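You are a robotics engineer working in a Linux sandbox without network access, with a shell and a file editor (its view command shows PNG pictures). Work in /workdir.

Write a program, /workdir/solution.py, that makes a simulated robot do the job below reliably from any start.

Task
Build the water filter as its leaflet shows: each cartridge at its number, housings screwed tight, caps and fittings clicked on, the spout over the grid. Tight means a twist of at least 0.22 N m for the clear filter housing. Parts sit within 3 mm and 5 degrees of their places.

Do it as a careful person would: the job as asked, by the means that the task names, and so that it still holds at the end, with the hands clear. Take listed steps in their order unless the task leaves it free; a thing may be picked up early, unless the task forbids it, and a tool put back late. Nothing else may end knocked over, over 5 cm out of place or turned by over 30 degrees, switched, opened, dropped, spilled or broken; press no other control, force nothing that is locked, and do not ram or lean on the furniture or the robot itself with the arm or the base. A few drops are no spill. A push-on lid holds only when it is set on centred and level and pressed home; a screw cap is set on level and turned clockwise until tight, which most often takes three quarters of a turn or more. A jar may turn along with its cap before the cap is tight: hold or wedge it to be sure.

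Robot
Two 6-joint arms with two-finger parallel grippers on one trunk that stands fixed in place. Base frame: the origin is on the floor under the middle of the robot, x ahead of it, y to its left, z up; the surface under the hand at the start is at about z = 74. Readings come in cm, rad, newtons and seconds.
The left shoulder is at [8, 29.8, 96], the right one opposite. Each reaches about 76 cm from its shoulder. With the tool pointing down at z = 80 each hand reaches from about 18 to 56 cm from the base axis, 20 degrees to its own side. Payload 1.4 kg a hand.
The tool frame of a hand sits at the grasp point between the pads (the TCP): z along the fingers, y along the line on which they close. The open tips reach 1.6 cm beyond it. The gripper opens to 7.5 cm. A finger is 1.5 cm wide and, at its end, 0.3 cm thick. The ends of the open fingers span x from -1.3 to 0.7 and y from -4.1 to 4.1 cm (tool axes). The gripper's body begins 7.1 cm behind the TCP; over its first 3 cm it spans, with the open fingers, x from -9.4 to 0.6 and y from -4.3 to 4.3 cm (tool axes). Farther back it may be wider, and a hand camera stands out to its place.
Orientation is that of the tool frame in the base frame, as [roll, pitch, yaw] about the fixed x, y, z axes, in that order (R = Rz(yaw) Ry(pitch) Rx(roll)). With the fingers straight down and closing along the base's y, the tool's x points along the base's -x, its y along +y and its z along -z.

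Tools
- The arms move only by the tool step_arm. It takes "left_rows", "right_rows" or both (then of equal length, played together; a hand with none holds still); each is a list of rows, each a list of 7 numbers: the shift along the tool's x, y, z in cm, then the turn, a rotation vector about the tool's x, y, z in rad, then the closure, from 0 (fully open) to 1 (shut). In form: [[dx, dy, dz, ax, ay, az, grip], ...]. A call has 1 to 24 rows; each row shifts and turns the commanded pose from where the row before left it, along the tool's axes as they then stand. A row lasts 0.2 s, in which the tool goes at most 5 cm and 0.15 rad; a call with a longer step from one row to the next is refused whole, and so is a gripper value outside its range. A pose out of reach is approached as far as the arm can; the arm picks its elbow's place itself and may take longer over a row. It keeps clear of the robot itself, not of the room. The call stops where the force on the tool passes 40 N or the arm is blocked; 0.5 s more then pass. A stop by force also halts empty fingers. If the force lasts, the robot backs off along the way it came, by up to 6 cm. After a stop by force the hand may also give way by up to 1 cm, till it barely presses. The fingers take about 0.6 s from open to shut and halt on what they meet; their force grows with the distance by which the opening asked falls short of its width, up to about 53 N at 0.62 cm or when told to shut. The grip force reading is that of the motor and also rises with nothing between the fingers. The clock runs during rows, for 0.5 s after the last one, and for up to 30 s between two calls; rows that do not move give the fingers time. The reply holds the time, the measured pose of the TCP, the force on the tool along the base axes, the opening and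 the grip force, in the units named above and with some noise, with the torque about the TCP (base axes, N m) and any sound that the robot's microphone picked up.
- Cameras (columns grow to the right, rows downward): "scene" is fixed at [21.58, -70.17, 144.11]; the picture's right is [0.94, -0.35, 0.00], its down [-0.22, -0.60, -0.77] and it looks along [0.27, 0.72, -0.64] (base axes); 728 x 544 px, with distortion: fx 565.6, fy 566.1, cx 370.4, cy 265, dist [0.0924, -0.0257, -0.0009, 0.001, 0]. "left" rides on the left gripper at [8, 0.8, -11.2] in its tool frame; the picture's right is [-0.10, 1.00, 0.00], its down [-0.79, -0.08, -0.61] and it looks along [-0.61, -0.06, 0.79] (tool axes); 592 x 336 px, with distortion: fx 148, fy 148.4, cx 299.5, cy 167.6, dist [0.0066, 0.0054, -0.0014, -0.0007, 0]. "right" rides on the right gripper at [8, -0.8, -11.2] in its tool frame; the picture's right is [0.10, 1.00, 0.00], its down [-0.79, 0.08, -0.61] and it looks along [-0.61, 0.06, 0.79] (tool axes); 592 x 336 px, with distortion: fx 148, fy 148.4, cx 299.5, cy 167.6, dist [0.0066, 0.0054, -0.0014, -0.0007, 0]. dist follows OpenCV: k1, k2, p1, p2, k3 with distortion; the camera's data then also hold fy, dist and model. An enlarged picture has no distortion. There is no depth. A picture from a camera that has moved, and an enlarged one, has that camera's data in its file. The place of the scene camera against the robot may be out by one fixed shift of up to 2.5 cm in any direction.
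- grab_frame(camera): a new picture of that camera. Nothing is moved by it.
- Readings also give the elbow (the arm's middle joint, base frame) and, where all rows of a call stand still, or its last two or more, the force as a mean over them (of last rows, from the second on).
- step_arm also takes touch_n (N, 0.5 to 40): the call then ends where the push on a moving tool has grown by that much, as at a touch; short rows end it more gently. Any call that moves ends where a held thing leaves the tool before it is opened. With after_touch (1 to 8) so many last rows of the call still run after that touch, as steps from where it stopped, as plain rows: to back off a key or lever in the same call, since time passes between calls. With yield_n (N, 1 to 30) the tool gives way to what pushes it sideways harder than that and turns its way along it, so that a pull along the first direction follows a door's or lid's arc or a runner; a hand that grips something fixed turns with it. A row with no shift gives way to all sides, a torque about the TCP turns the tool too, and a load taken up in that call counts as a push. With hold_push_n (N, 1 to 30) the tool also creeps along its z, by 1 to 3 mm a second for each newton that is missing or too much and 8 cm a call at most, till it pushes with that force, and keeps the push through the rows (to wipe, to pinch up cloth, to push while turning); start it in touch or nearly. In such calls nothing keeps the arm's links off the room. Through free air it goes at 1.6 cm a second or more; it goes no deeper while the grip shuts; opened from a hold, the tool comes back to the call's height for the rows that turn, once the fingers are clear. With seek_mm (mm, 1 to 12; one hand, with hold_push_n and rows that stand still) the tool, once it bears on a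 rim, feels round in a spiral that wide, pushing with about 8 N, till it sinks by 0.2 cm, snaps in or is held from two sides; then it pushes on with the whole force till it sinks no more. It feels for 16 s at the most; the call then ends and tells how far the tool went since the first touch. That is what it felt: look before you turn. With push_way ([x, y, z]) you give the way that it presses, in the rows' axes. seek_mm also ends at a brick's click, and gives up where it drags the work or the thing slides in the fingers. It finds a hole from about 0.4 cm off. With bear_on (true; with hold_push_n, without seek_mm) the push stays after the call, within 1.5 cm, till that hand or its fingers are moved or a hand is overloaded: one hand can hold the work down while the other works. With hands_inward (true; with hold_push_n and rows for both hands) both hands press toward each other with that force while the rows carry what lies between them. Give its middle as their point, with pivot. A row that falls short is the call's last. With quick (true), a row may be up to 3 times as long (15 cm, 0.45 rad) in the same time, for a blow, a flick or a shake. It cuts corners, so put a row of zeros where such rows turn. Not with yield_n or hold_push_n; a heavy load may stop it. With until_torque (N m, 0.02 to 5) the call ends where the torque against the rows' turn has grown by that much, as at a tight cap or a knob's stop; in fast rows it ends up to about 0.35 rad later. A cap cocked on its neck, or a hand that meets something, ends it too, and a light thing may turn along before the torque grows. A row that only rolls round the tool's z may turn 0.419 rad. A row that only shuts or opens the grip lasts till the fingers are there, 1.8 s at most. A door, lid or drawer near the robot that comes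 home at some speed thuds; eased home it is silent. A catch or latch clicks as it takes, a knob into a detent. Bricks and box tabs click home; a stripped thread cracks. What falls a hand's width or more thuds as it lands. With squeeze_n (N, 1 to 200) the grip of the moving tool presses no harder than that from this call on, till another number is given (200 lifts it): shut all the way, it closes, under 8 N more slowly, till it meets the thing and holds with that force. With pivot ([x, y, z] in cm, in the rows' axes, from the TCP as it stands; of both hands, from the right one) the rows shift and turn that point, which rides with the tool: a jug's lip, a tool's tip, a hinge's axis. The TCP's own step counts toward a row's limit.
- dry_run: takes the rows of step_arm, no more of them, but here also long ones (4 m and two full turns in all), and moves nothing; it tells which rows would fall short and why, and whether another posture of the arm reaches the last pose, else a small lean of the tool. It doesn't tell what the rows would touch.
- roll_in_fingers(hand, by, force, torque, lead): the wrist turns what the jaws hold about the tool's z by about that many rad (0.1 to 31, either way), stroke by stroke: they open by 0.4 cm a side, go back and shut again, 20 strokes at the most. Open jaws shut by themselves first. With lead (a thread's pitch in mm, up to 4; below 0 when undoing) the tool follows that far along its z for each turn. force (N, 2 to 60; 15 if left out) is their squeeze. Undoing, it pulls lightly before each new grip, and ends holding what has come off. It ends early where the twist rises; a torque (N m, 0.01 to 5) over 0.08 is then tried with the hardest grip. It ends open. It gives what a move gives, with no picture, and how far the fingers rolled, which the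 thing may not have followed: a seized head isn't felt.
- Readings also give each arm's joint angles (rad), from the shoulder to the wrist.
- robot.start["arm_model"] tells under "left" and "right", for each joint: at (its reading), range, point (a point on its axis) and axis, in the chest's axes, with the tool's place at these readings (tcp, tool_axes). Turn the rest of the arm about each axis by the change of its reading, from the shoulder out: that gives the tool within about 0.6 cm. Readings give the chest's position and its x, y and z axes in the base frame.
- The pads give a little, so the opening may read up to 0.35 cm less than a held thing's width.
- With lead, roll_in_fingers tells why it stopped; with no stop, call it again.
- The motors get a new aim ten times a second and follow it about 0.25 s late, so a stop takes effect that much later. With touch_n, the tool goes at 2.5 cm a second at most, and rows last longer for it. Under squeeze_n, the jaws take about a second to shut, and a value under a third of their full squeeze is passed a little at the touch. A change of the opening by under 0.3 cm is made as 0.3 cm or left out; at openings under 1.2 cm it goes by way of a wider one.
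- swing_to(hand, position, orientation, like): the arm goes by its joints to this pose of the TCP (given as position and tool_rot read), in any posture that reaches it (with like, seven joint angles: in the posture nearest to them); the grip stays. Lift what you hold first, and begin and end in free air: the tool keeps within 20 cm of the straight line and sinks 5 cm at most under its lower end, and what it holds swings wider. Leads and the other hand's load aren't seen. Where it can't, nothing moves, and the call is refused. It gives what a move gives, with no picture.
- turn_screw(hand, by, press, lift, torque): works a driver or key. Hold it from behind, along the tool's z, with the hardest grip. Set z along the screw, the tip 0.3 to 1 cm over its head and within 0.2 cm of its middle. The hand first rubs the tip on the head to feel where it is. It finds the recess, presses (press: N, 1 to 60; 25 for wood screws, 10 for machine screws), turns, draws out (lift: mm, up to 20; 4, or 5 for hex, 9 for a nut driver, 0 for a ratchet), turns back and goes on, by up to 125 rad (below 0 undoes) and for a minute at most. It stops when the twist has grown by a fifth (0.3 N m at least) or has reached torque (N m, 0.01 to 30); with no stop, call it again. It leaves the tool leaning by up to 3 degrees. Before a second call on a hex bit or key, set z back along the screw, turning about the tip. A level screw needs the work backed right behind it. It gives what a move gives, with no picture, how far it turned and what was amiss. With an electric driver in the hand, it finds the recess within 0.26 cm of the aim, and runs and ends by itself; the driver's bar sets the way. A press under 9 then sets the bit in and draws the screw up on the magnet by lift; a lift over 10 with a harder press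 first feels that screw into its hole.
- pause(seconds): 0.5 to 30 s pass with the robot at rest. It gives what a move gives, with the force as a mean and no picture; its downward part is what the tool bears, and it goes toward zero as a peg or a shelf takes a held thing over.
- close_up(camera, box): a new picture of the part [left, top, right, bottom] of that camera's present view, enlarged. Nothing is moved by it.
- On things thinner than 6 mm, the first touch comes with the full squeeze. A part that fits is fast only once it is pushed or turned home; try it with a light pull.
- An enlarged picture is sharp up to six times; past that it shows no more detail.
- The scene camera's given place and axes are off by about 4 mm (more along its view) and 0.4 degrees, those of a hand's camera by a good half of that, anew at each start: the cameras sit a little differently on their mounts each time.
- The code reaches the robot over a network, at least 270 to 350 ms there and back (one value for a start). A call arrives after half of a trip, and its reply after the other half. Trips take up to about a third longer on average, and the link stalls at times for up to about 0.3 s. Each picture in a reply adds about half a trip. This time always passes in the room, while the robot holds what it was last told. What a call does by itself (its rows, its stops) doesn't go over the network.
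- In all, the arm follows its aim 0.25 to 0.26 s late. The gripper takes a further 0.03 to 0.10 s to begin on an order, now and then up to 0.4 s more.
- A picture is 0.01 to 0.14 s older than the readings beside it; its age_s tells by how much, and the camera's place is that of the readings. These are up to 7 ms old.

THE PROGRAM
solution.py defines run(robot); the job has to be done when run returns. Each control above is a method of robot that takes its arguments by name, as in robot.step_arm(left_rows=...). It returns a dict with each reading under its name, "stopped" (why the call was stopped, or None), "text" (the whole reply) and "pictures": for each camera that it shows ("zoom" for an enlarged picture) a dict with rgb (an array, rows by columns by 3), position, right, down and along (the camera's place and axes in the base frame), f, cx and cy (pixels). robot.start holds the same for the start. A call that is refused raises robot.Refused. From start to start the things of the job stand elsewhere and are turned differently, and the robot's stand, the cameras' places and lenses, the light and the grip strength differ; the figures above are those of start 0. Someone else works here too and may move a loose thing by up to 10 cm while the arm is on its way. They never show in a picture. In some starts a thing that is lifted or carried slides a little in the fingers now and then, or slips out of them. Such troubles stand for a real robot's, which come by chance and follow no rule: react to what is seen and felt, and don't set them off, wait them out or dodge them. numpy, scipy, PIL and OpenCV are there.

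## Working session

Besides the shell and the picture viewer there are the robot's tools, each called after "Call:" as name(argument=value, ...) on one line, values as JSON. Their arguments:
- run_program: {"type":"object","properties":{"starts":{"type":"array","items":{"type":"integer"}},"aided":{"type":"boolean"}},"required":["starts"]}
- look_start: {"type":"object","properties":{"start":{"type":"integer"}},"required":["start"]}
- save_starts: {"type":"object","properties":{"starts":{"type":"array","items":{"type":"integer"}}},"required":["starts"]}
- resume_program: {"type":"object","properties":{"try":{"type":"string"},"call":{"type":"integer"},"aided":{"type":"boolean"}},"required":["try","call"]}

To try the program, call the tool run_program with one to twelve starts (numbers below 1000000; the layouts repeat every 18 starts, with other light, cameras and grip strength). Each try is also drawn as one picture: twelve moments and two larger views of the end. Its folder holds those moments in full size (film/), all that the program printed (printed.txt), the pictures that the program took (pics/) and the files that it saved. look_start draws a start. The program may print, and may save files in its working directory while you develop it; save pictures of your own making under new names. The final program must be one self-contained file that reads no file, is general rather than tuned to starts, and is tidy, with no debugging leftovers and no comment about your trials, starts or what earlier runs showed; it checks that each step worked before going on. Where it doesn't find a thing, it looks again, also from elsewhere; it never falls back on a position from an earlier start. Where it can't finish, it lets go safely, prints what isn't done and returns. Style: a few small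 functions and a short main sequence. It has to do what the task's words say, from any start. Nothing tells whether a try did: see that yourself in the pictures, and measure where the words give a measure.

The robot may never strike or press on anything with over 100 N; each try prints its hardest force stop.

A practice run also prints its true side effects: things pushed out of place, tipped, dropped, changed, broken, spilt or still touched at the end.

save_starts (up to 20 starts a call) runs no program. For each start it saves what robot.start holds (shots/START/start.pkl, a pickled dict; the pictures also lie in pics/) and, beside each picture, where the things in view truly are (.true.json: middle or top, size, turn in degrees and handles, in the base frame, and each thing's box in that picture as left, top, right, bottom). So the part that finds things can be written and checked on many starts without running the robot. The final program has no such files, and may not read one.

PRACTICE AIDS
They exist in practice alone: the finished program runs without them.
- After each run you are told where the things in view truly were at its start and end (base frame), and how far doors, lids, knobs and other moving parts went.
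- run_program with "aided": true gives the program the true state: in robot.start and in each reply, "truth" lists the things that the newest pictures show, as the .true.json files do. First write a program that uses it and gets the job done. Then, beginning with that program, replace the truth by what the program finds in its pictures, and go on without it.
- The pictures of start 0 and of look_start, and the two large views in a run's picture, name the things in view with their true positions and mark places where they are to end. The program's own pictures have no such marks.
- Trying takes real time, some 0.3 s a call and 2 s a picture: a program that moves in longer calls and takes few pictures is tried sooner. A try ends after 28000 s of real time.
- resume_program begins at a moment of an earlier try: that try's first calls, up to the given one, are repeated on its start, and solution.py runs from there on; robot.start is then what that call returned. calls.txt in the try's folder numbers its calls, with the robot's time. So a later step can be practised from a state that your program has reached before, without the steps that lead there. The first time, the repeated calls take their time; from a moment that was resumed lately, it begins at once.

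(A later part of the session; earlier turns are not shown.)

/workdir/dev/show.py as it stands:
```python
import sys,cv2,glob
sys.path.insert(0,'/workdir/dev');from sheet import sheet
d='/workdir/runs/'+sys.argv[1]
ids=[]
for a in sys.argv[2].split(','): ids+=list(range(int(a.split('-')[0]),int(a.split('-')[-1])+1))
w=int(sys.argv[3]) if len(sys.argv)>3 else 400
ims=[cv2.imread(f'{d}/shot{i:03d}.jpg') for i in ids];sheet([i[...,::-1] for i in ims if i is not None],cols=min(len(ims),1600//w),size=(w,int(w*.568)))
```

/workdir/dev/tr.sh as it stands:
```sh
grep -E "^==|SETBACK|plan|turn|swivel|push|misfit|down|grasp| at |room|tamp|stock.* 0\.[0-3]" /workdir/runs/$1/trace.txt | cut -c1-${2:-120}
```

View /workdir/runs/036_start19/film.png

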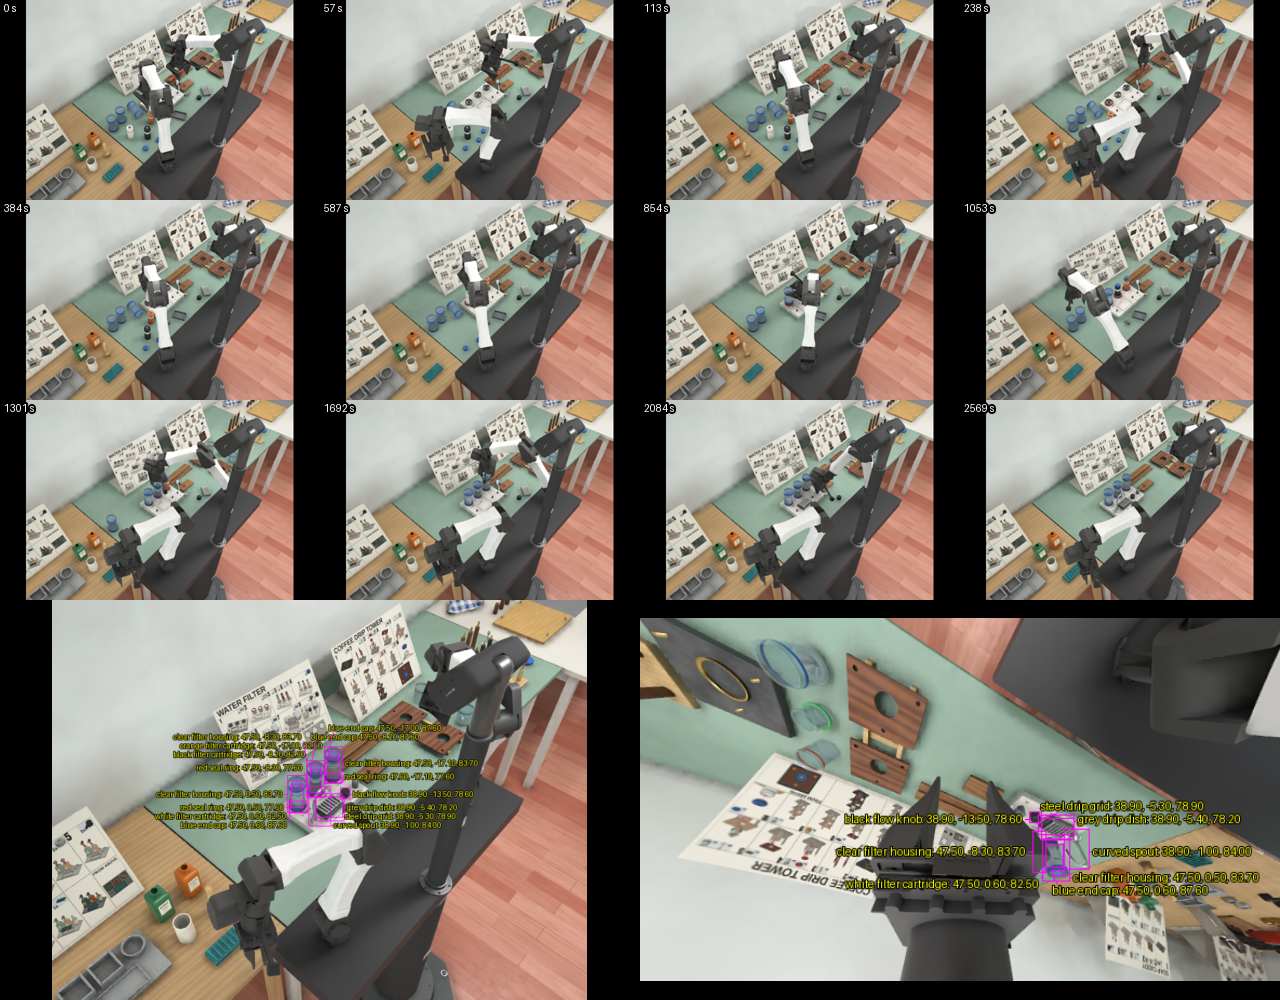

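```bash
cd /workdir; sed -n '/== 10 housing 0/,/== 10 housing 1/p' runs/036_start19/trace.txt | cut -c1-130 | tail -22; sed -n '/== 11 housing 0/,/turn right/p' runs/036_start19/trace.txt | cut -c1-130;  sed -n '/== 16 spout 0/,/== 16 spout 1/p' runs/036_start19/trace.txt | cut -c1-130; grep -E "^(106[4-9]|107[0-3]) " runs/036_start19/calls.log | cut -c1-420
```

```text
  base by left #283  sup 0.69 n 1544 d [-0.4 -0.8  0.7] mm tilt 0.3
  part0/2 #285 housing sup 0.58 n 224 d [ 0.2  0.5 -0.1] mm tilt 0.3
   off 2 [ 1.93 -1.17 17.3 ] [ 0.3 -0.   0.6] c 538
  base by left #286  sup 0.68 n 1480 d [-2.  -1.6 -0.8] mm tilt 0.2
  part0/2 #288 housing sup 0.59 n 228 d [ 0.6 -0.2 -0.6] mm tilt 0.2
   off 0 [ 0.63 -2.36 -1.17] [-0.   0.1  0.3] c 542
  base by left #289  sup 0.70 n 1495 d [-0.6  0.3  0.1] mm tilt 0.3
  part0/2 #291 housing sup 0.59 n 229 d [0.8 0.  0.2] mm tilt 0.4
   down -0.3 [ 2.4  -0.89  5.5 ] 0.1 [-1.6, 1.3, 0.2] c 547
  base by left #292  sup 0.68 n 1479 d [ 0.7 -0.1  0.9] mm tilt 0.2
  base by right #294  sup 0.71 n 472 d [-4.1  0.4 -6.5] mm tilt 0.4
  part0/2 #295 housing sup 0.60 n 234 d [ 1.2 -0.4  0.3] mm tilt 0.1
   off 0 [2.41 0.46 0.3 ] [ 0.1 -0.5  0.2] c 552
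  base by left #297  sup 0.69 n 1472 d [ 1.   1.7 -1. ] mm tilt 0.3
  part0/2 #299 housing sup 0.60 n 236 d [ 0.2  0.6 -0.8] mm tilt 0.5
   down -0.3 [-0.04 -1.35  5.23] 0.3 [-1.6, 1.0, 2.8] c 558
  base by left #300  sup 0.65 n 1425 d [0.8 0.6 2.2] mm tilt 0.1
  part0/3 #302 housing sup 0.59 n 256 d [ 0.8 -2.6  0.3] mm tilt 2.5
!! SETBACK it does not stay on c 562
  find base #303  sup 0.44 n 284 d [21.3 -2.2  8.7] mm tilt 6.6
  find base #304  sup 0.74 n 1189 d [-1.7 -0.5 -2.1] mm tilt 0.2
== 10 housing 1 c 569 t 1143.2
== 11 housing 0 c 664 t 1375.6
   wall 35.5 cpu 5.2 {'step_arm': 23.8, 'close_up': 5.7} MB 360
  inspect #352 housing sup 0.47 n 277 ov 0.32 d [ 1.9  0.5 -1.6] mm tilt 0.7
  plan left 4.6 2.08  lean 56.0 56.0 w 5.76
  part0/2 #354 housing sup 0.57 n 276 d [-2.9  0.8  0.6] mm tilt 0.5
   at [ 1.    0.07 -0.07] 
   grasp 5.71 5.76
  part0/2 #355 housing sup 0.63 n 263 d [-0.2 -0.3 -0.8] mm tilt 0.8
  base by left #356  sup 0.00 n 0 d [0. 0. 0.] mm tilt 0.0
  base by left #358  sup 0.00 n 0 d [0. 0. 0.] mm tilt 0.0
!! SETBACK the base is not seen where it should be c 682
  find base #360  sup 0.41 n 254 d [20.3  4.9  3.2] mm tilt 1.8
  find base #361  sup 0.72 n 1188 d [-2.   2.1  2.8] mm tilt 0.2
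== 11 housing 1 c 694 t 1452.5
   wall 36.6 cpu 5.3 {'step_arm': 24.6, 'close_up': 5.8} MB 360
  inspect #362 housing sup 0.47 n 245 ov 0.28 d [ 2.8  0.3 -2.7] mm tilt 0.6
  plan left 4.88 2.2  lean 63.0 63.0 w 5.76
  part0/2 #364 housing sup 0.62 n 288 d [-3.2  1.4  1.8] mm tilt 0.5
   at [-0.32  0.44 -1.37] 
   grasp 5.69 5.76
  part0/1 #365 housing sup 0.69 n 323 d [ 1.8 -0.3 -1.1] mm tilt 0.8
  base by left #366  sup 0.00 n 0 d [0. 0. 0.] mm tilt 0.0
  base by left #368  sup 0.00 n 0 d [0. 0. 0.] mm tilt 0.0
!! SETBACK the base is not seen where it should be c 711
  find base #370  sup 0.41 n 252 d [21.4  1.3  0.3] mm tilt 2.3
  find base #371  sup 0.72 n 1199 d [ 0.  -0.1  3.1] mm tilt 0.2
== 11 housing 2 c 723 t 1524.7
   wall 37.7 cpu 5.4 {'step_arm': 25.4, 'close_up': 5.9} MB 360
  inspect #372 housing sup 0.46 n 248 ov 0.39 d [ 1.2 -2.8 -0.2] mm tilt 1.5
  plan left 4.89 2.2  lean 63.0 63.0 w 5.76
  part0/2 #374 housing sup 0.61 n 282 d [-2.8  1.7  0. ] mm tilt 0.2
   at [-0.93  0.13  1.06] 
   grasp 5.71 5.76
  part0/1 #375 housing sup 0.67 n 316 d [ 1.5  1.1 -0.4] mm tilt 0.7
  base by left #376  sup 0.78 n 24 d [ 0.2 -0.6  0.9] mm tilt 0.0
  base by left #378  sup 0.84 n 32 d [ 6.1 -3.2 -2.2] mm tilt 0.0
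  base by scene #380  sup 0.58 n 194 d [ 0.2 -1.   0.7] mm tilt 0.3
  part0/2 #381 housing sup 0.63 n 291 d [ 1.1 -1.3  1.4] mm tilt 0.4
  part by others #382 housing sup 0.57 n 84 d [-2.4  3.5 -0.7] mm tilt 0.1
   off 2 [ 4.73 -4.31 15.79] [-0.8 -0.9 -0.9] c 740
  base by left #383  sup 0.65 n 59 d [1.1 1.4 0.5] mm tilt 0.1
  base by left #385  sup 0.70 n 62 d [ 3.3  2.7 -0.5] mm tilt 0.0
  base by scene #387  sup 0.62 n 230 d [-0.2  1.6 -0.3] mm tilt 0.2
  part0/1 #388 housing sup 0.66 n 303 d [0.5 0.3 0. ] mm tilt 0.2
  part by others #389 housing sup 0.56 n 74 d [0.7 0.5 0. ] mm tilt 0.0
   off 0 [-1.17 -2.01 -1.37] [ 0.1  0.  -0.4] c 745
  base by left #390  sup 0.56 n 300 d [-0.9  2.1  2.3] mm tilt 0.5
  base by scene #392  sup 0.61 n 415 d [-0.6  0.4  0.4] mm tilt 0.5
  part0/2 #393 housing sup 0.63 n 305 d [0.5 0.  0.3] mm tilt 0.2
   off 2 [-3.08  2.37 19.8 ] [0.1 0.2 0. ] c 752
  base by left #395  sup 0.62 n 514 d [ 0.8 -0.8  0.7] mm tilt 0.5
  base by scene #397  sup 0.61 n 403 d [-1.2  0.9  0.2] mm tilt 0.5
  part0/2 #398 housing sup 0.61 n 279 d [ 1.2  0.3 -0.2] mm tilt 0.2
   off 0 [-0.23  0.93 -0.23] [-0.2  0.1 -0.6] c 756
  base by left #400  sup 0.67 n 575 d [ 2.1  0.4 -0.1] mm tilt 0.3
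  base by scene #402  sup 0.60 n 405 d [-2.8 -0.   0.3] mm tilt 0.5
  part0/2 #403 housing sup 0.60 n 266 d [-0.1  0.3  0.3] mm tilt 1.0
   down -0.3 [-4.01  1.43  0.9 ] 1.0 [-3.6, 3.1, 2.0] c 763
  base by left #405  sup 0.63 n 377 d [-4.2 -1.5  3.1] mm tilt 0.5
  base by scene #407  sup 0.61 n 411 d [ 0.4  2.7 -0.5] mm tilt 0.4
  part0/2 #408 housing sup 0.63 n 293 d [ 0.7 -0.2 -0.9] mm tilt 0.2
  turn right -148.97 of -148.97 cost 2.51 lean 21.0 10.17
== 16 spout 0 c 1055 t 2228.3
   wall 55.5 cpu 7.4 {'step_arm': 38.3, 'close_up': 8.9} MB 360
  inspect #571 spout sup 0.66 n 265 ov 0.60 d [0.1 1.1 0.8] mm tilt 2.4
  plan left 7.5 5.58  lean 50.0 42.0 w 0.96
  part0/2 #573 spout sup 0.49 n 122 d [ 2.9 -2.   4.4] mm tilt 1.6
   at [-5.98  1.02 -0.07] 
   grasp 0.86 0.96
  part0/2 #574 spout sup 0.47 n 97 d [ 1.8  0.1 -1. ] mm tilt 0.6
!! SETBACK the arm did not get there c 1071
  find base #575  sup 0.23 n 164 d [36.6  9.4 13.4] mm tilt 4.0
  find base #576  sup 0.67 n 1008 d [-2.5  2.6  7.3] mm tilt 0.7
== 16 spout 1 c 1077 t 2290.3
1065 2269.2 step_arm left rows 4 {'touch_n': 18} p [43.33, -26.04, 77.96] F [-2.6, 3.4, 2.3] w 2.28 None | 
1066 2270.4 step_arm left rows 2 {'touch_n': 18} p [43.07, -26.5, 77.89] F [0.2, 0.9, 5.3] w 2.28 None | 
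1067 2271.7 step_arm left rows 2 {'touch_n': 18} p [43.18, -26.22, 77.88] F [2.3, -4.0, 5.9] w 2.28 None | 
1068 2272.9 step_arm left rows 1 {'squeeze_n': 200} p [43.03, -26.1, 77.8] F [1.7, -3.0, 4.5] w 0.86 None | 
1069 2275.1 step_arm left rows 4 {'touch_n': 18} p [42.72, -26.05, 79.65] F [-0.3, -1.2, -3.9] w 0.86 None | 
1071 2279.3 step_arm left rows 23 {} p [40.08, -19.47, 97.97] F [0.3, 0.1, -1.6] w 0.0 stopped in row 12 (left hand): the held thing left the tool; the commanded pose is now the measured one | heard: thud stopped in row 12 (left hand): the held thing left the tool; the commanded pose is now the measured one
1072 2280.6 step_arm left rows 1 {'squeeze_n': 200} p [40.09, -19.47, 97.92] F [-1.0, 0.8, -0.5] w 1.3 None | 
1073 2285.5 step_arm left rows 20 {} p [50.3, 29.94, 105.35] F [4.2, -1.3, 1.0] w 1.3 None | 
```

```bash
cd /workdir; for s in 70 18; do bash dev/tr.sh 036_start$s 110 | grep -E "^==|plan|tamp|push|down|misfit" | awk '/^==/{printf "\n%s %s %s c%s:",$2,$3,$4,$6;next} /plan/{printf " P(%s %s %s)",$2,$3,($5=="station"?"st":"");next} /tamp/{printf " T";next} /push/{printf " push%s",$4;next} /down/{printf " d";next} /misfit/{sub(/ *misfit/,"");printf "%s",$0}'; done
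```

```text
 P(left 14.38 st)
0 ring 0 c94: P(right 13.67 st) P(left 5.24 ) [ 0.18 15.24 14.89  0.  ] T T [0.63 0.41 0.06 0.  ]
1 ring 0 c161: P(right 5.36 ) [ 0.26 17.36 16.21  0.  ] T T [0.5  0.02 0.02 0.  ]
2 ring 0 c204: P(right 5.0 ) [0.92 0.28 0.03 0.  ]
3 white cartridge cc: P(left 3.21 ) d d d [0.64 0.36 0.12 0.  ]
4 black cartridge cc: P(left 3.56 ) d d [0.59 0.42 0.11 0.  ]
5 orange cartridge cc: P(left 4.05 ) d d d [0.45 0.13 0.09 0.  ]
6 cap 0 c382: P(left 5.79 ) d d push19.7] push26.4] [0.24 1.1  0.01 0.  ]
7 cap 0 c434: P(left 6.3 ) d push16.5] push24.9] push26.8] push28.3] [0.06 0.32 0.   0.  ]
8 cap 0 c471: P(left 6.75 ) d push19.4] [0.24 0.17 0.   0.  ]
9 housing 0 c509: P(left 4.02 ) d [0.27 1.96 0.02 0.  ]
10 housing 0 c613: P(left 8.39 ) d [0.27 0.14 0.02 0.  ]
11 housing 0 c724: P(left 8.63 st) P(left 3.85 ) d [0.51 0.17 0.07 0.  ]
12 dish 0 c855: P(right 8.28 ) d [0.68 0.3  0.17 0.22]
13 grid 0 c887: P(right 5.92 ) d [0.49 0.41 0.05 0.24]
14 elbow 0 c921: P(left 6.88 ) d d push21.9] [0.56 1.12 0.03 0.58]
15 knob 0 c1030: P(right 3.85 ) d d push22.9] [0.19 0.12 0.01 0.  ]
16 spout 0 c1071: P(right 4.91 ) d d push21.8] [0.47 0.88 0.17 1.2 ]
0 ring 0 c73: P(right 5.28 ) [1.   0.39 0.05 0.  ]
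1 ring 0 c106: P(right 4.76 ) [0.89 0.14 0.09 0.  ]
2 ring 0 c133: P(right 4.45 ) [ 0.16 18.14 16.94  0.  ] T T [0.05 0.09 0.01 0.  ]
3 white cartridge cc: P(left 3.23 ) d d [0.53 1.16 0.17 0.  ]
4 black cartridge cc: P(left 3.56 ) d d [0.48 0.34 0.11 0.  ]
5 orange cartridge cc: P(left 3.67 ) d d [0.33 0.39 0.06 0.  ]
6 cap 0 c308: P(left 5.46 ) d push21.3] [0.02 1.07 0.   0.  ]
7 cap 0 c343: P(left 6.07 ) d push23.0] [0.16 0.57 0.   0.  ]
8 cap 0 c378: P(left 6.88 ) d push19.7] [0.05 0.51 0.   0.  ]
9 housing 0 c413: P(left 8.89 st) P(left 3.71 ) d [0.27 1.28 0.03 0.  ]
10 housing 0 c549: P(left 4.19 ) d [0.35 0.62 0.08 0.  ]
11 housing 0 c660: P(left 4.5 ) d [0.1  1.02 0.23 0.  ]
12 dish 0 c855: P(left 7.5 ) d [0.64 0.09 0.01 0.2 ]
13 grid 0 c891: P(right 4.84 ) d d [0.69 0.25 0.28 0.  ]
14 elbow 0 c945: P(right 4.92 ) d d push20.3] [0.17 0.56 0.03 0.09]
15 knob 0 c1028: P(right 3.52 ) d d push14.1] push24.4] [0.32 0.12 0.01 0.  ]
16 spout 0 c1067: P(right 6.61 ) d d push23.5] [0.21 0.64 0.09 0.19]
```

```bash
cd /workdir; grep -E "^(53[5-9]|54[0-9]|55[0-9]|56[01]) " runs/036_start19/calls.log | cut -c1-200; grep -h "^   at" runs/03[56]_start*/trace.txt | tr -d '[]' | awk '{d=sqrt($2*$2+$3*$3+$4*$4); if(d>3.5) print $2,$3,$4} END{print NR}'
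```

```text
535 1091.2 step_arm left rows 2 {'touch_n': 16} p [47.53, -8.51, 92.4] F [-5.1, 3.0, -1.6] w 5.64 None | 
536 1092.4 step_arm left rows 2 {'touch_n': 16} p [47.35, -8.29, 92.09] F [3.8, -3.5, 0.6] w 5.64 None | 
539 1097.2 step_arm left rows 3 {'touch_n': 16} p [47.42, -8.43, 90.51] F [-0.1, -0.2, 0.2] w 5.64 None | 
540 1098.4 step_arm left rows 2 {'touch_n': 16} p [47.23, -8.54, 90.14] F [0.1, -0.2, 1.0] w 5.64 None | 
543 1102.8 step_arm left rows 1 {} p [47.27, -8.67, 90.1] F [1.8, -0.5, 3.7] w 5.64 None | 
544 1103.8 step_arm left rows 1 {} p [47.19, -8.77, 90.11] F [-2.1, 1.1, -1.8] w 5.64 None | 
545 1105.4 step_arm left rows 3 {'touch_n': 10} p [47.26, -8.81, 90.07] F [-1.6, 1.3, 0.2] w 5.64 stopped in row 3 (left hand): the force on the tool changed by as much as was asked; the commanded pos
548 1110.1 step_arm left rows 3 {} p [47.1, -8.68, 91.32] F [0.8, -0.2, -2.5] w 5.64 None | 
549 1111.5 step_arm left rows 2 {'touch_n': 16} p [46.92, -8.59, 90.29] F [2.3, -2.6, 0.8] w 5.64 None | 
553 1116.5 step_arm left rows 1 {} p [46.94, -8.62, 90.28] F [0.6, -1.0, -1.8] w 5.64 None | 
554 1117.5 step_arm left rows 1 {} p [47.03, -8.73, 90.4] F [3.7, -2.2, -0.2] w 5.64 None | 
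555 1118.6 step_arm left rows 1 {} p [47.18, -8.66, 90.42] F [-0.5, -0.2, -2.0] w 5.64 None | 
556 1120.5 step_arm left rows 3 {'touch_n': 10} p [47.21, -8.73, 90.05] F [-1.6, 1.0, 2.8] w 5.64 stopped in row 3 (left hand): the force on the tool changed by as much as was asked; the commanded pos
559 1124.7 step_arm left rows 1 {'squeeze_n': 200} p [47.2, -8.73, 90.04] F [1.1, -1.4, 1.0] w 6.94 None | 
560 1127.2 step_arm left rows 4 {'touch_n': 18} p [46.34, -7.67, 93.51] F [0.3, -0.6, -1.7] w 6.94 None | 
-4.6 -0.84 -2.15
3.02 -1.57 2.1
-5.98 1.02 -0.07
3.22 -1.86 2.02
144
```

```bash
cd /workdir; python dev/show.py 036_start19 291,299,302,573,574,571 420
```

```text
(no output)
```

View /workdir/pics/a.png

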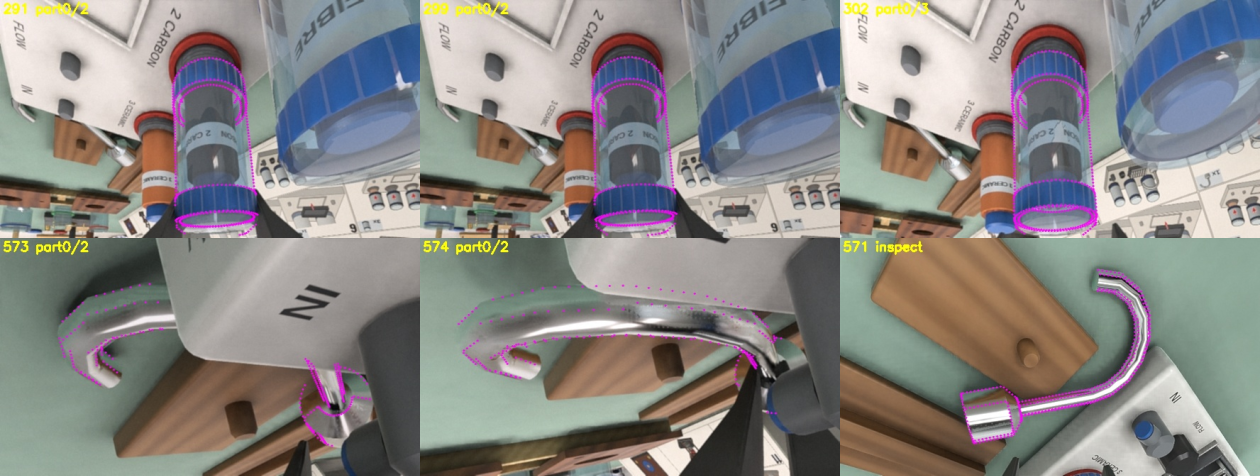

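```bash
cd /workdir; for d in runs/03[3-6]_start* runs/02[4-9]_start*; do [ -f $d/trace.txt ] && awk -v d=$d '/^==/{h=($3=="housing")} h&&/ down /{printf "%s ",$0 ~ /down/ ? gensub(/.*(\[[^]]*\]) [0-9.]+ \[.*/,"\\1",1):""} h&&/SETBACK/{printf "<%s %s %s> ",$4,$5,$6} h&&/misfit/{printf "| "} END{print d}' $d/trace.txt; done 2>&1 | grep '\[' | cut -c1-260; python - <<'E'
import cv2,glob
print(sorted(glob.glob('/workdir/runs/005*/pics/*'))[:3])
E
```

```text
[-0.41  0.39 -0.8 ] | [0.83 0.32 4.57] [3.17 3.97 7.23] [5.71 1.26 5.58] [-0.33  0.12  3.52] [-3.97 -0.94  2.67] | [-0.91 -0.17  0.46] | runs/034_start28
[-1.96  1.12  1.6 ] | [-2.    1.51  0.74] | [0.29 0.7  1.67] | runs/035_start38
[0.42 0.88 1.25] | [-0.69  0.55 -0.47] | [-0.57  0.26 -0.54] | runs/035_start51
[-1.83  2.09  0.81] | [ 1.24 -0.24  4.06] | [ 1.65 -1.56  5.24] | runs/036_start18
[-0.16  0.63 -0.2 ] | [ 2.4  -0.89  5.5 ] [-0.04 -1.35  5.23] <does not stay> [-0.44  0.21 -0.12] | <base is not> <base is not> [-4.01  1.43  0.9 ] | runs/036_start19
[-1.67  0.67  1.57] | [-0.37 -0.53  0.19] | [-0.82  0.66  0.45] | runs/036_start70
   down [ 3.37 -3.04  4.26] [  0.1   1.4 -26. ] [-3.4, 1.9, 7.7] c 478    down [-1.81  1.1   0.34] [  0.1   1.6 -26.1] [-8.7, 5.7, 10.1] c 481 |    down [-0.78  0.51 -0.71] [  1.8  -0.4 164.1] [0.6, -0.9, 5.2] c 596 | <base is not> <base is not> <base is not> 
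   down [-1.43  1.66  2.45] [-0.4  0.  -0.2] [-4.7, 1.5, 0.7] c 410 |    down [-0.57  1.5   1.16] [  0.    0.  155.7] [-3.9, 3.2, 2.6] c 538 | <base is not> <base is not> <base is not> <base is not> <base is not> <base is not> <base is not> runs/027_start17
   down [-0.3   0.76  0.23] [ -0.2  -0.3 -45.8] [-3.5, 1.9, 3.9] c 395 | <does not sit> <did not come> |    down [-1.1   0.54 -0.04] [  0.9  -0.2 127.2] [-3.7, 4.5, -2.1] c 595 | <base is not> <base is not> <base is not> <base is not> <base is not> <base is no
['/workdir/runs/005_start0/pics/000_left.json', '/workdir/runs/005_start0/pics/000_left.png', '/workdir/runs/005_start0/pics/000_right.json']
```

```bash
cd /workdir; sed -n '/== 10 housing 0/,/== 12 dish/p' runs/036_start18/trace.txt | grep -E "^==|turn|down|off|part[0-9]|misfit" | cut -c1-110
```

```text
== 10 housing 0 c 549 t 1075.2
  part0/2 #292 housing sup 0.47 n 251 d [-1.2 -3.7 -0.4] mm tilt 0.3
  part0/2 #293 housing sup 0.54 n 254 d [-0.4  0.7 -0.2] mm tilt 0.1
  part0/2 #297 housing sup 0.52 n 424 d [ 2.1 -0.8  1.8] mm tilt 0.5
   off 2 [-1.6  -1.41 17.76] [ 0.2 -0.5 -0.4] c 567
  part0/2 #302 housing sup 0.48 n 391 d [ 0.4 -0.2  0.4] mm tilt 0.5
   off 0 [-1.57 -2.41  3.06] [-0.3  0.5  0.4] c 573
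  part0/2 #307 housing sup 0.53 n 333 d [ 1.6 -1.   0.8] mm tilt 0.1
   off 2 [-2.36  1.71 21.65] [ 0.4 -0.1  0.1] c 579
  part0/2 #312 housing sup 0.52 n 317 d [ 0.7 -0.8 -0.7] mm tilt 0.2
   off 0 [ 0.95  1.   -1.9 ] [-0.2 -0.4 -0.3] c 583
  part0/2 #317 housing sup 0.56 n 332 d [-1.5  0.3  0.9] mm tilt 1.7
   down -0.3 [ 1.24 -0.24  4.06] 0.9 [0.7, -0.3, 5.7] c 590
  part0/3 #322 housing sup 0.47 n 384 d [-2.9  1.3 -3.1] mm tilt 1.2
  turn left -94.8 of -148.97 cost 3.09 lean 35.0 10.13
   turned  0 [-5.4, 4.2, 5.1] c 602
   turned  0 [-4.1, 2.6, 4.3] c 608
   turned  0 [-5.3, 3.9, 5.4] c 612
   turned  0 [-4.7, 4.7, 5.6] c 618
   turned  0 [-5.0, 4.7, 4.1] c 622
   turned  0 [-5.5, 2.9, 5.9] c 629
   turned  0 [-5.2, 4.7, 5.3] c 635
   turned  0 [-2.3, 2.7, 5.2] c 642
   turned  0 [-5.0, 3.1, 4.5] c 646
   turned stopped in row 17 (left hand): 0.51 [5.3, 0.1, 3.9] c 655
  part0/3 #335 housing sup 0.43 n 260 d [ 0.2  0.3 -0.6] mm tilt 0.1
  misfit [0.35 0.62 0.08 0.  ]
== 11 housing 0 c 660 t 1325.6
  part0/2 #339 housing sup 0.50 n 256 d [-2.   3.6 -0.4] mm tilt 0.2
  part0/2 #340 housing sup 0.61 n 289 d [-0.2  0.8 -0.7] mm tilt 0.1
  part0/2 #346 housing sup 0.63 n 292 d [ 1.3 -2.1  1.9] mm tilt 0.8
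   off 2 [ 4.92 -3.22 14.27] [-0.3 -0.8 -0.1] c 676
  part0/2 #353 housing sup 0.64 n 296 d [ 0.4 -0.4  0.4] mm tilt 0.0
   off 0 [-1.99 -2.5   1.23] [0.1 0.1 0. ] c 682
  part0/2 #358 housing sup 0.61 n 301 d [ 0.7 -0.5  0.6] mm tilt 0.1
   off 2 [-0.73  0.42 21.42] [-0.   0.1  0.3] c 687
  part0/2 #363 housing sup 0.61 n 294 d [ 0.7 -1.3  0.3] mm tilt 0.0
   off 0 [-1.63  0.83 -1.19] [ 0.1 -0.2 -0.1] c 691
  part0/2 #368 housing sup 0.61 n 289 d [-0.3  0.1  1.3] mm tilt 1.3
   down -0.3 [ 1.65 -1.56  5.24] 0.8 [-3.5, 2.6, -1.4] c 698
  part0/3 #373 housing sup 0.50 n 318 d [ 0.3  0.2 -0.8] mm tilt 0.9
  turn right -121.88 of -148.97 cost 3.63 lean 42.0 10.1
   turned  0 [-5.9, -2.2, 4.0] c 713
   turned  0 [-6.4, -3.3, 4.1] c 719
   turned  0 [-4.5, -2.6, 4.3] c 725
   turned  0 [-5.3, -2.5, 4.4] c 732
   turned  0 [-5.0, -1.0, 4.1] c 737
   turned  0 [-4.7, -2.6, 4.0] c 742
   turned  0 [-6.5, -1.7, 4.7] c 750
   turned  0 [-4.1, -3.7, 5.0] c 756
   turned stopped in row 3 (right hand): 0.2 [-4.4, -0.3, 0.0] c 763
   turned stopped in row 5 (right hand): 0.23 [-4.3, 0.4, 0.0] c 767
   turned stopped in row 4 (right hand): 0.25 [-4.6, 0.9, -0.6] c 771
   turned stopped in row 3 (right hand): 0.23 [-4.4, 0.2, -0.7] c 780
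   turned stopped in row 4 (right hand): 0.24 [-3.2, 0.2, 0.1] c 784
   turned stopped in row 4 (right hand): 0.18 [-3.4, 0.9, -0.3] c 788
   turned stopped in row 3 (right hand): 0.22 [-4.2, -0.3, -1.8] c 795
   turned stopped in row 4 (right hand): 0.18 [-4.3, 0.2, 0.3] c 799
   turned stopped in row 4 (right hand): 0.22 [-3.7, 1.4, 0.4] c 803
   turned stopped in row 3 (right hand): 0.2 [-4.8, 0.0, 0.0] c 810
   turned stopped in row 5 (right hand): 0.26 [-4.2, -0.2, -0.4] c 814
   turned stopped in row 4 (right hand): 0.31 [-4.3, 0.5, 0.1] c 818
   turned stopped in row 3 (right hand): 0.21 [-4.2, 0.6, -0.1] c 827
   turned stopped in row 4 (right hand): 0.16 [-4.2, 0.5, -0.6] c 831
   turned stopped in row 5 (right hand): 0.19 [-3.2, 0.4, -0.5] c 835
   turned stopped in row 3 (right hand): 0.13 [-5.3, 0.7, -0.3] c 842
   turned stopped in row 5 (right hand): 0.23 [-4.9, -0.1, 0.2] c 846
   turned stopped in row 4 (right hand): 0.47 [-5.5, 1.2, 0.2] c 850
  part0/3 #388 housing sup 0.48 n 349 d [-0.1  0.1  0.9] mm tilt 0.2
  misfit [0.1  1.02 0.23 0.  ]
== 12 dish 0 c 855 t 1700.9
```

```bash
cd /workdir; grep -E "^(75[7-9]|76[0-9]|77[0-5]) " runs/036_start18/calls.log | cut -c1-190; grep -h "turned stopped" runs/03[456]_start*/trace.txt | cut -c1-100 | grep -v "^$" | awk '{print $6,$8,$9,$10,$11}' | tr '\n' ';' ; grep -E "^76[0-4] " runs/036_start18/calls.txt | cut -c1-300
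```

```text
757 1561.4 step_arm right rows 1 {'squeeze_n': 200} p [53.31, -7.98, 87.61] F [-4.2, -3.8, -0.6] w 7.06 None | 
758 1567.0 step_arm right rows 24 {} p [52.88, -7.62, 88.19] F [-5.0, -1.0, -0.6] w 7.06 None | 
759 1569.0 step_arm right rows 1 {'squeeze_n': 25} p [52.68, -7.74, 88.17] F [0.9, 0.9, 1.3] w 5.74 None | 
760 1570.3 step_arm right rows 15 {'until_torque': 0.3, 'hold_push_n': 5} p [52.66, -7.56, 88.15] F [-7.0, -0.2, 0.7] w 5.74 stopped in row 3 (right hand): the torque grew by the amount aske
761 1571.8 step_arm right rows 3 {} p [52.56, -7.39, 88.08] F [5.3, -0.3, 2.4] w 5.74 None | 
762 1573.0 step_arm right rows 2 {} p [52.58, -7.38, 88.08] F [4.3, 0.8, 1.7] w 5.72 None | 
763 1574.2 step_arm right rows 2 {} p [52.74, -7.62, 88.12] F [-4.4, -0.3, 0.0] w 5.72 None | 
764 1576.3 step_arm right rows 15 {'until_torque': 0.3, 'hold_push_n': 5} p [52.74, -7.24, 87.92] F [-6.3, 0.2, -0.3] w 5.68 stopped in row 5 (right hand): the torque grew by the amount aske
765 1577.7 step_arm right rows 3 {} p [52.65, -7.05, 87.86] F [5.5, -0.1, 1.2] w 5.68 None | 
766 1579.0 step_arm right rows 2 {} p [52.68, -7.06, 87.87] F [6.1, 0.6, 2.0] w 5.65 None | 
767 1580.3 step_arm right rows 2 {} p [52.82, -7.28, 87.84] F [-4.3, 0.4, 0.0] w 5.65 None | 
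768 1581.8 step_arm right rows 14 {'until_torque': 0.3, 'hold_push_n': 5} p [52.78, -7.09, 87.8] F [-5.8, -0.5, -1.0] w 5.65 stopped in row 4 (right hand): the torque grew by the amount aske
769 1583.2 step_arm right rows 3 {} p [52.71, -6.9, 87.72] F [5.2, 0.2, 0.3] w 5.68 None | 
770 1584.6 step_arm right rows 2 {} p [52.73, -6.9, 87.71] F [4.3, 0.3, 1.1] w 5.65 None | 
771 1585.8 step_arm right rows 2 {} p [52.86, -7.21, 87.81] F [-4.6, 0.9, -0.6] w 5.65 None | 
772 1587.1 step_arm right rows 1 {'squeeze_n': 200} p [52.85, -7.12, 87.88] F [0.9, -0.3, -0.8] w 7.04 None | 
773 1588.9 step_arm right rows 4 {} p [52.72, -7.78, 88.09] F [-3.4, -0.3, 0.0] w 7.04 None | 
(left 0.04 [3.8, 0.1, 5.9];(left 0.05 [-6.3, 2.7, -0.7];(left 0.08 [3.5, -0.1, 3.1];(left 0.07 [-2.1, 0.8, -0.7];(left 0.06 [-0.7, 0.2, 2.1];(left 0.53 [-4.2, 0.4, 0.0];(left 0.09 [4.2, -1.9, 4.5];(left 0.08 [3.3, -1.6, 5.7];(left 0.05 [2.3, -1.5, 4.6];(left 0.06 [5.3, -2.7, 4.9];(left 0.54 [2.5, -1.1, 4.2];(right 0.64 [2.3, 1.8, 5.7];(left 0.72 [0.2, 0.6, 3.2];(left 0.22 [-1.2, 1.3, -0.1];(left 0.27 [-0.6, 1.4, 1.0];(left 0.51 [0.7, 1.2, 0.5];(right 0.59 [1.9, 6.7, 2.9];(left 0.44 [3.3, 2.3, 4.4];(left 0.73 [4.6, -0.5, 0.9];(right 0.38 [-5.0, -0.1, -0.3];(right 0.32 [-4.0, 0.6, -0.3];(right 0.72 [-3.3, 1.0, 0.0];(left 0.25 [2.5, 1.2, 1.5];(left 0.36 [0.7, 0.3, 1.6];(left 0.51 [-1.1, 0.3, 0.3];(left 0.51 [5.3, 0.1, 3.9];(right 0.2 [-4.4, -0.3, 0.0];(right 0.23 [-4.3, 0.4, 0.0];(right 0.25 [-4.6, 0.9, -0.6];(right 0.23 [-4.4, 0.2, -0.7];(right 0.24 [-3.2, 0.2, 0.1];(right 0.18 [-3.4, 0.9, -0.3];(right 0.22 [-4.2, -0.3, -1.8];(right 0.18 [-4.3, 0.2, 0.3];(right 0.22 [-3.7, 1.4, 0.4];(right 0.2 [-4.8, 0.0, 0.0];(right 0.26 [-4.2, -0.2, -0.4];(right 0.31 [-4.3, 0.5, 0.1];(right 0.21 [-4.2, 0.6, -0.1];(right 0.16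 [-4.2, 0.5, -0.6];(right 0.19 [-3.2, 0.4, -0.5];(right 0.13 [-5.3, 0.7, -0.3];(right 0.23 [-4.9, -0.1, 0.2];(right 0.47 [-5.5, 1.2, 0.2];(left 0.71 [3.6, -2.9, 3.2];(right 0.72 [3.9, 0.9, 1.4];(right 0.48 [-5.8, 1.1, -0.3];(left 0.31 [-0.2, 2.8, 1.8];(left 0.61 [3.4, 0.9, 3.8];(left 0.66 [5.8, -0.5, 4.3];(right 0.47 [2.6, 4.0, 2.7];760 1570.3 s step_arm
761 1571.8 s step_arm
762 1573.0 s step_arm
763 1574.2 s step_arm
764 1576.3 s step_arm
```

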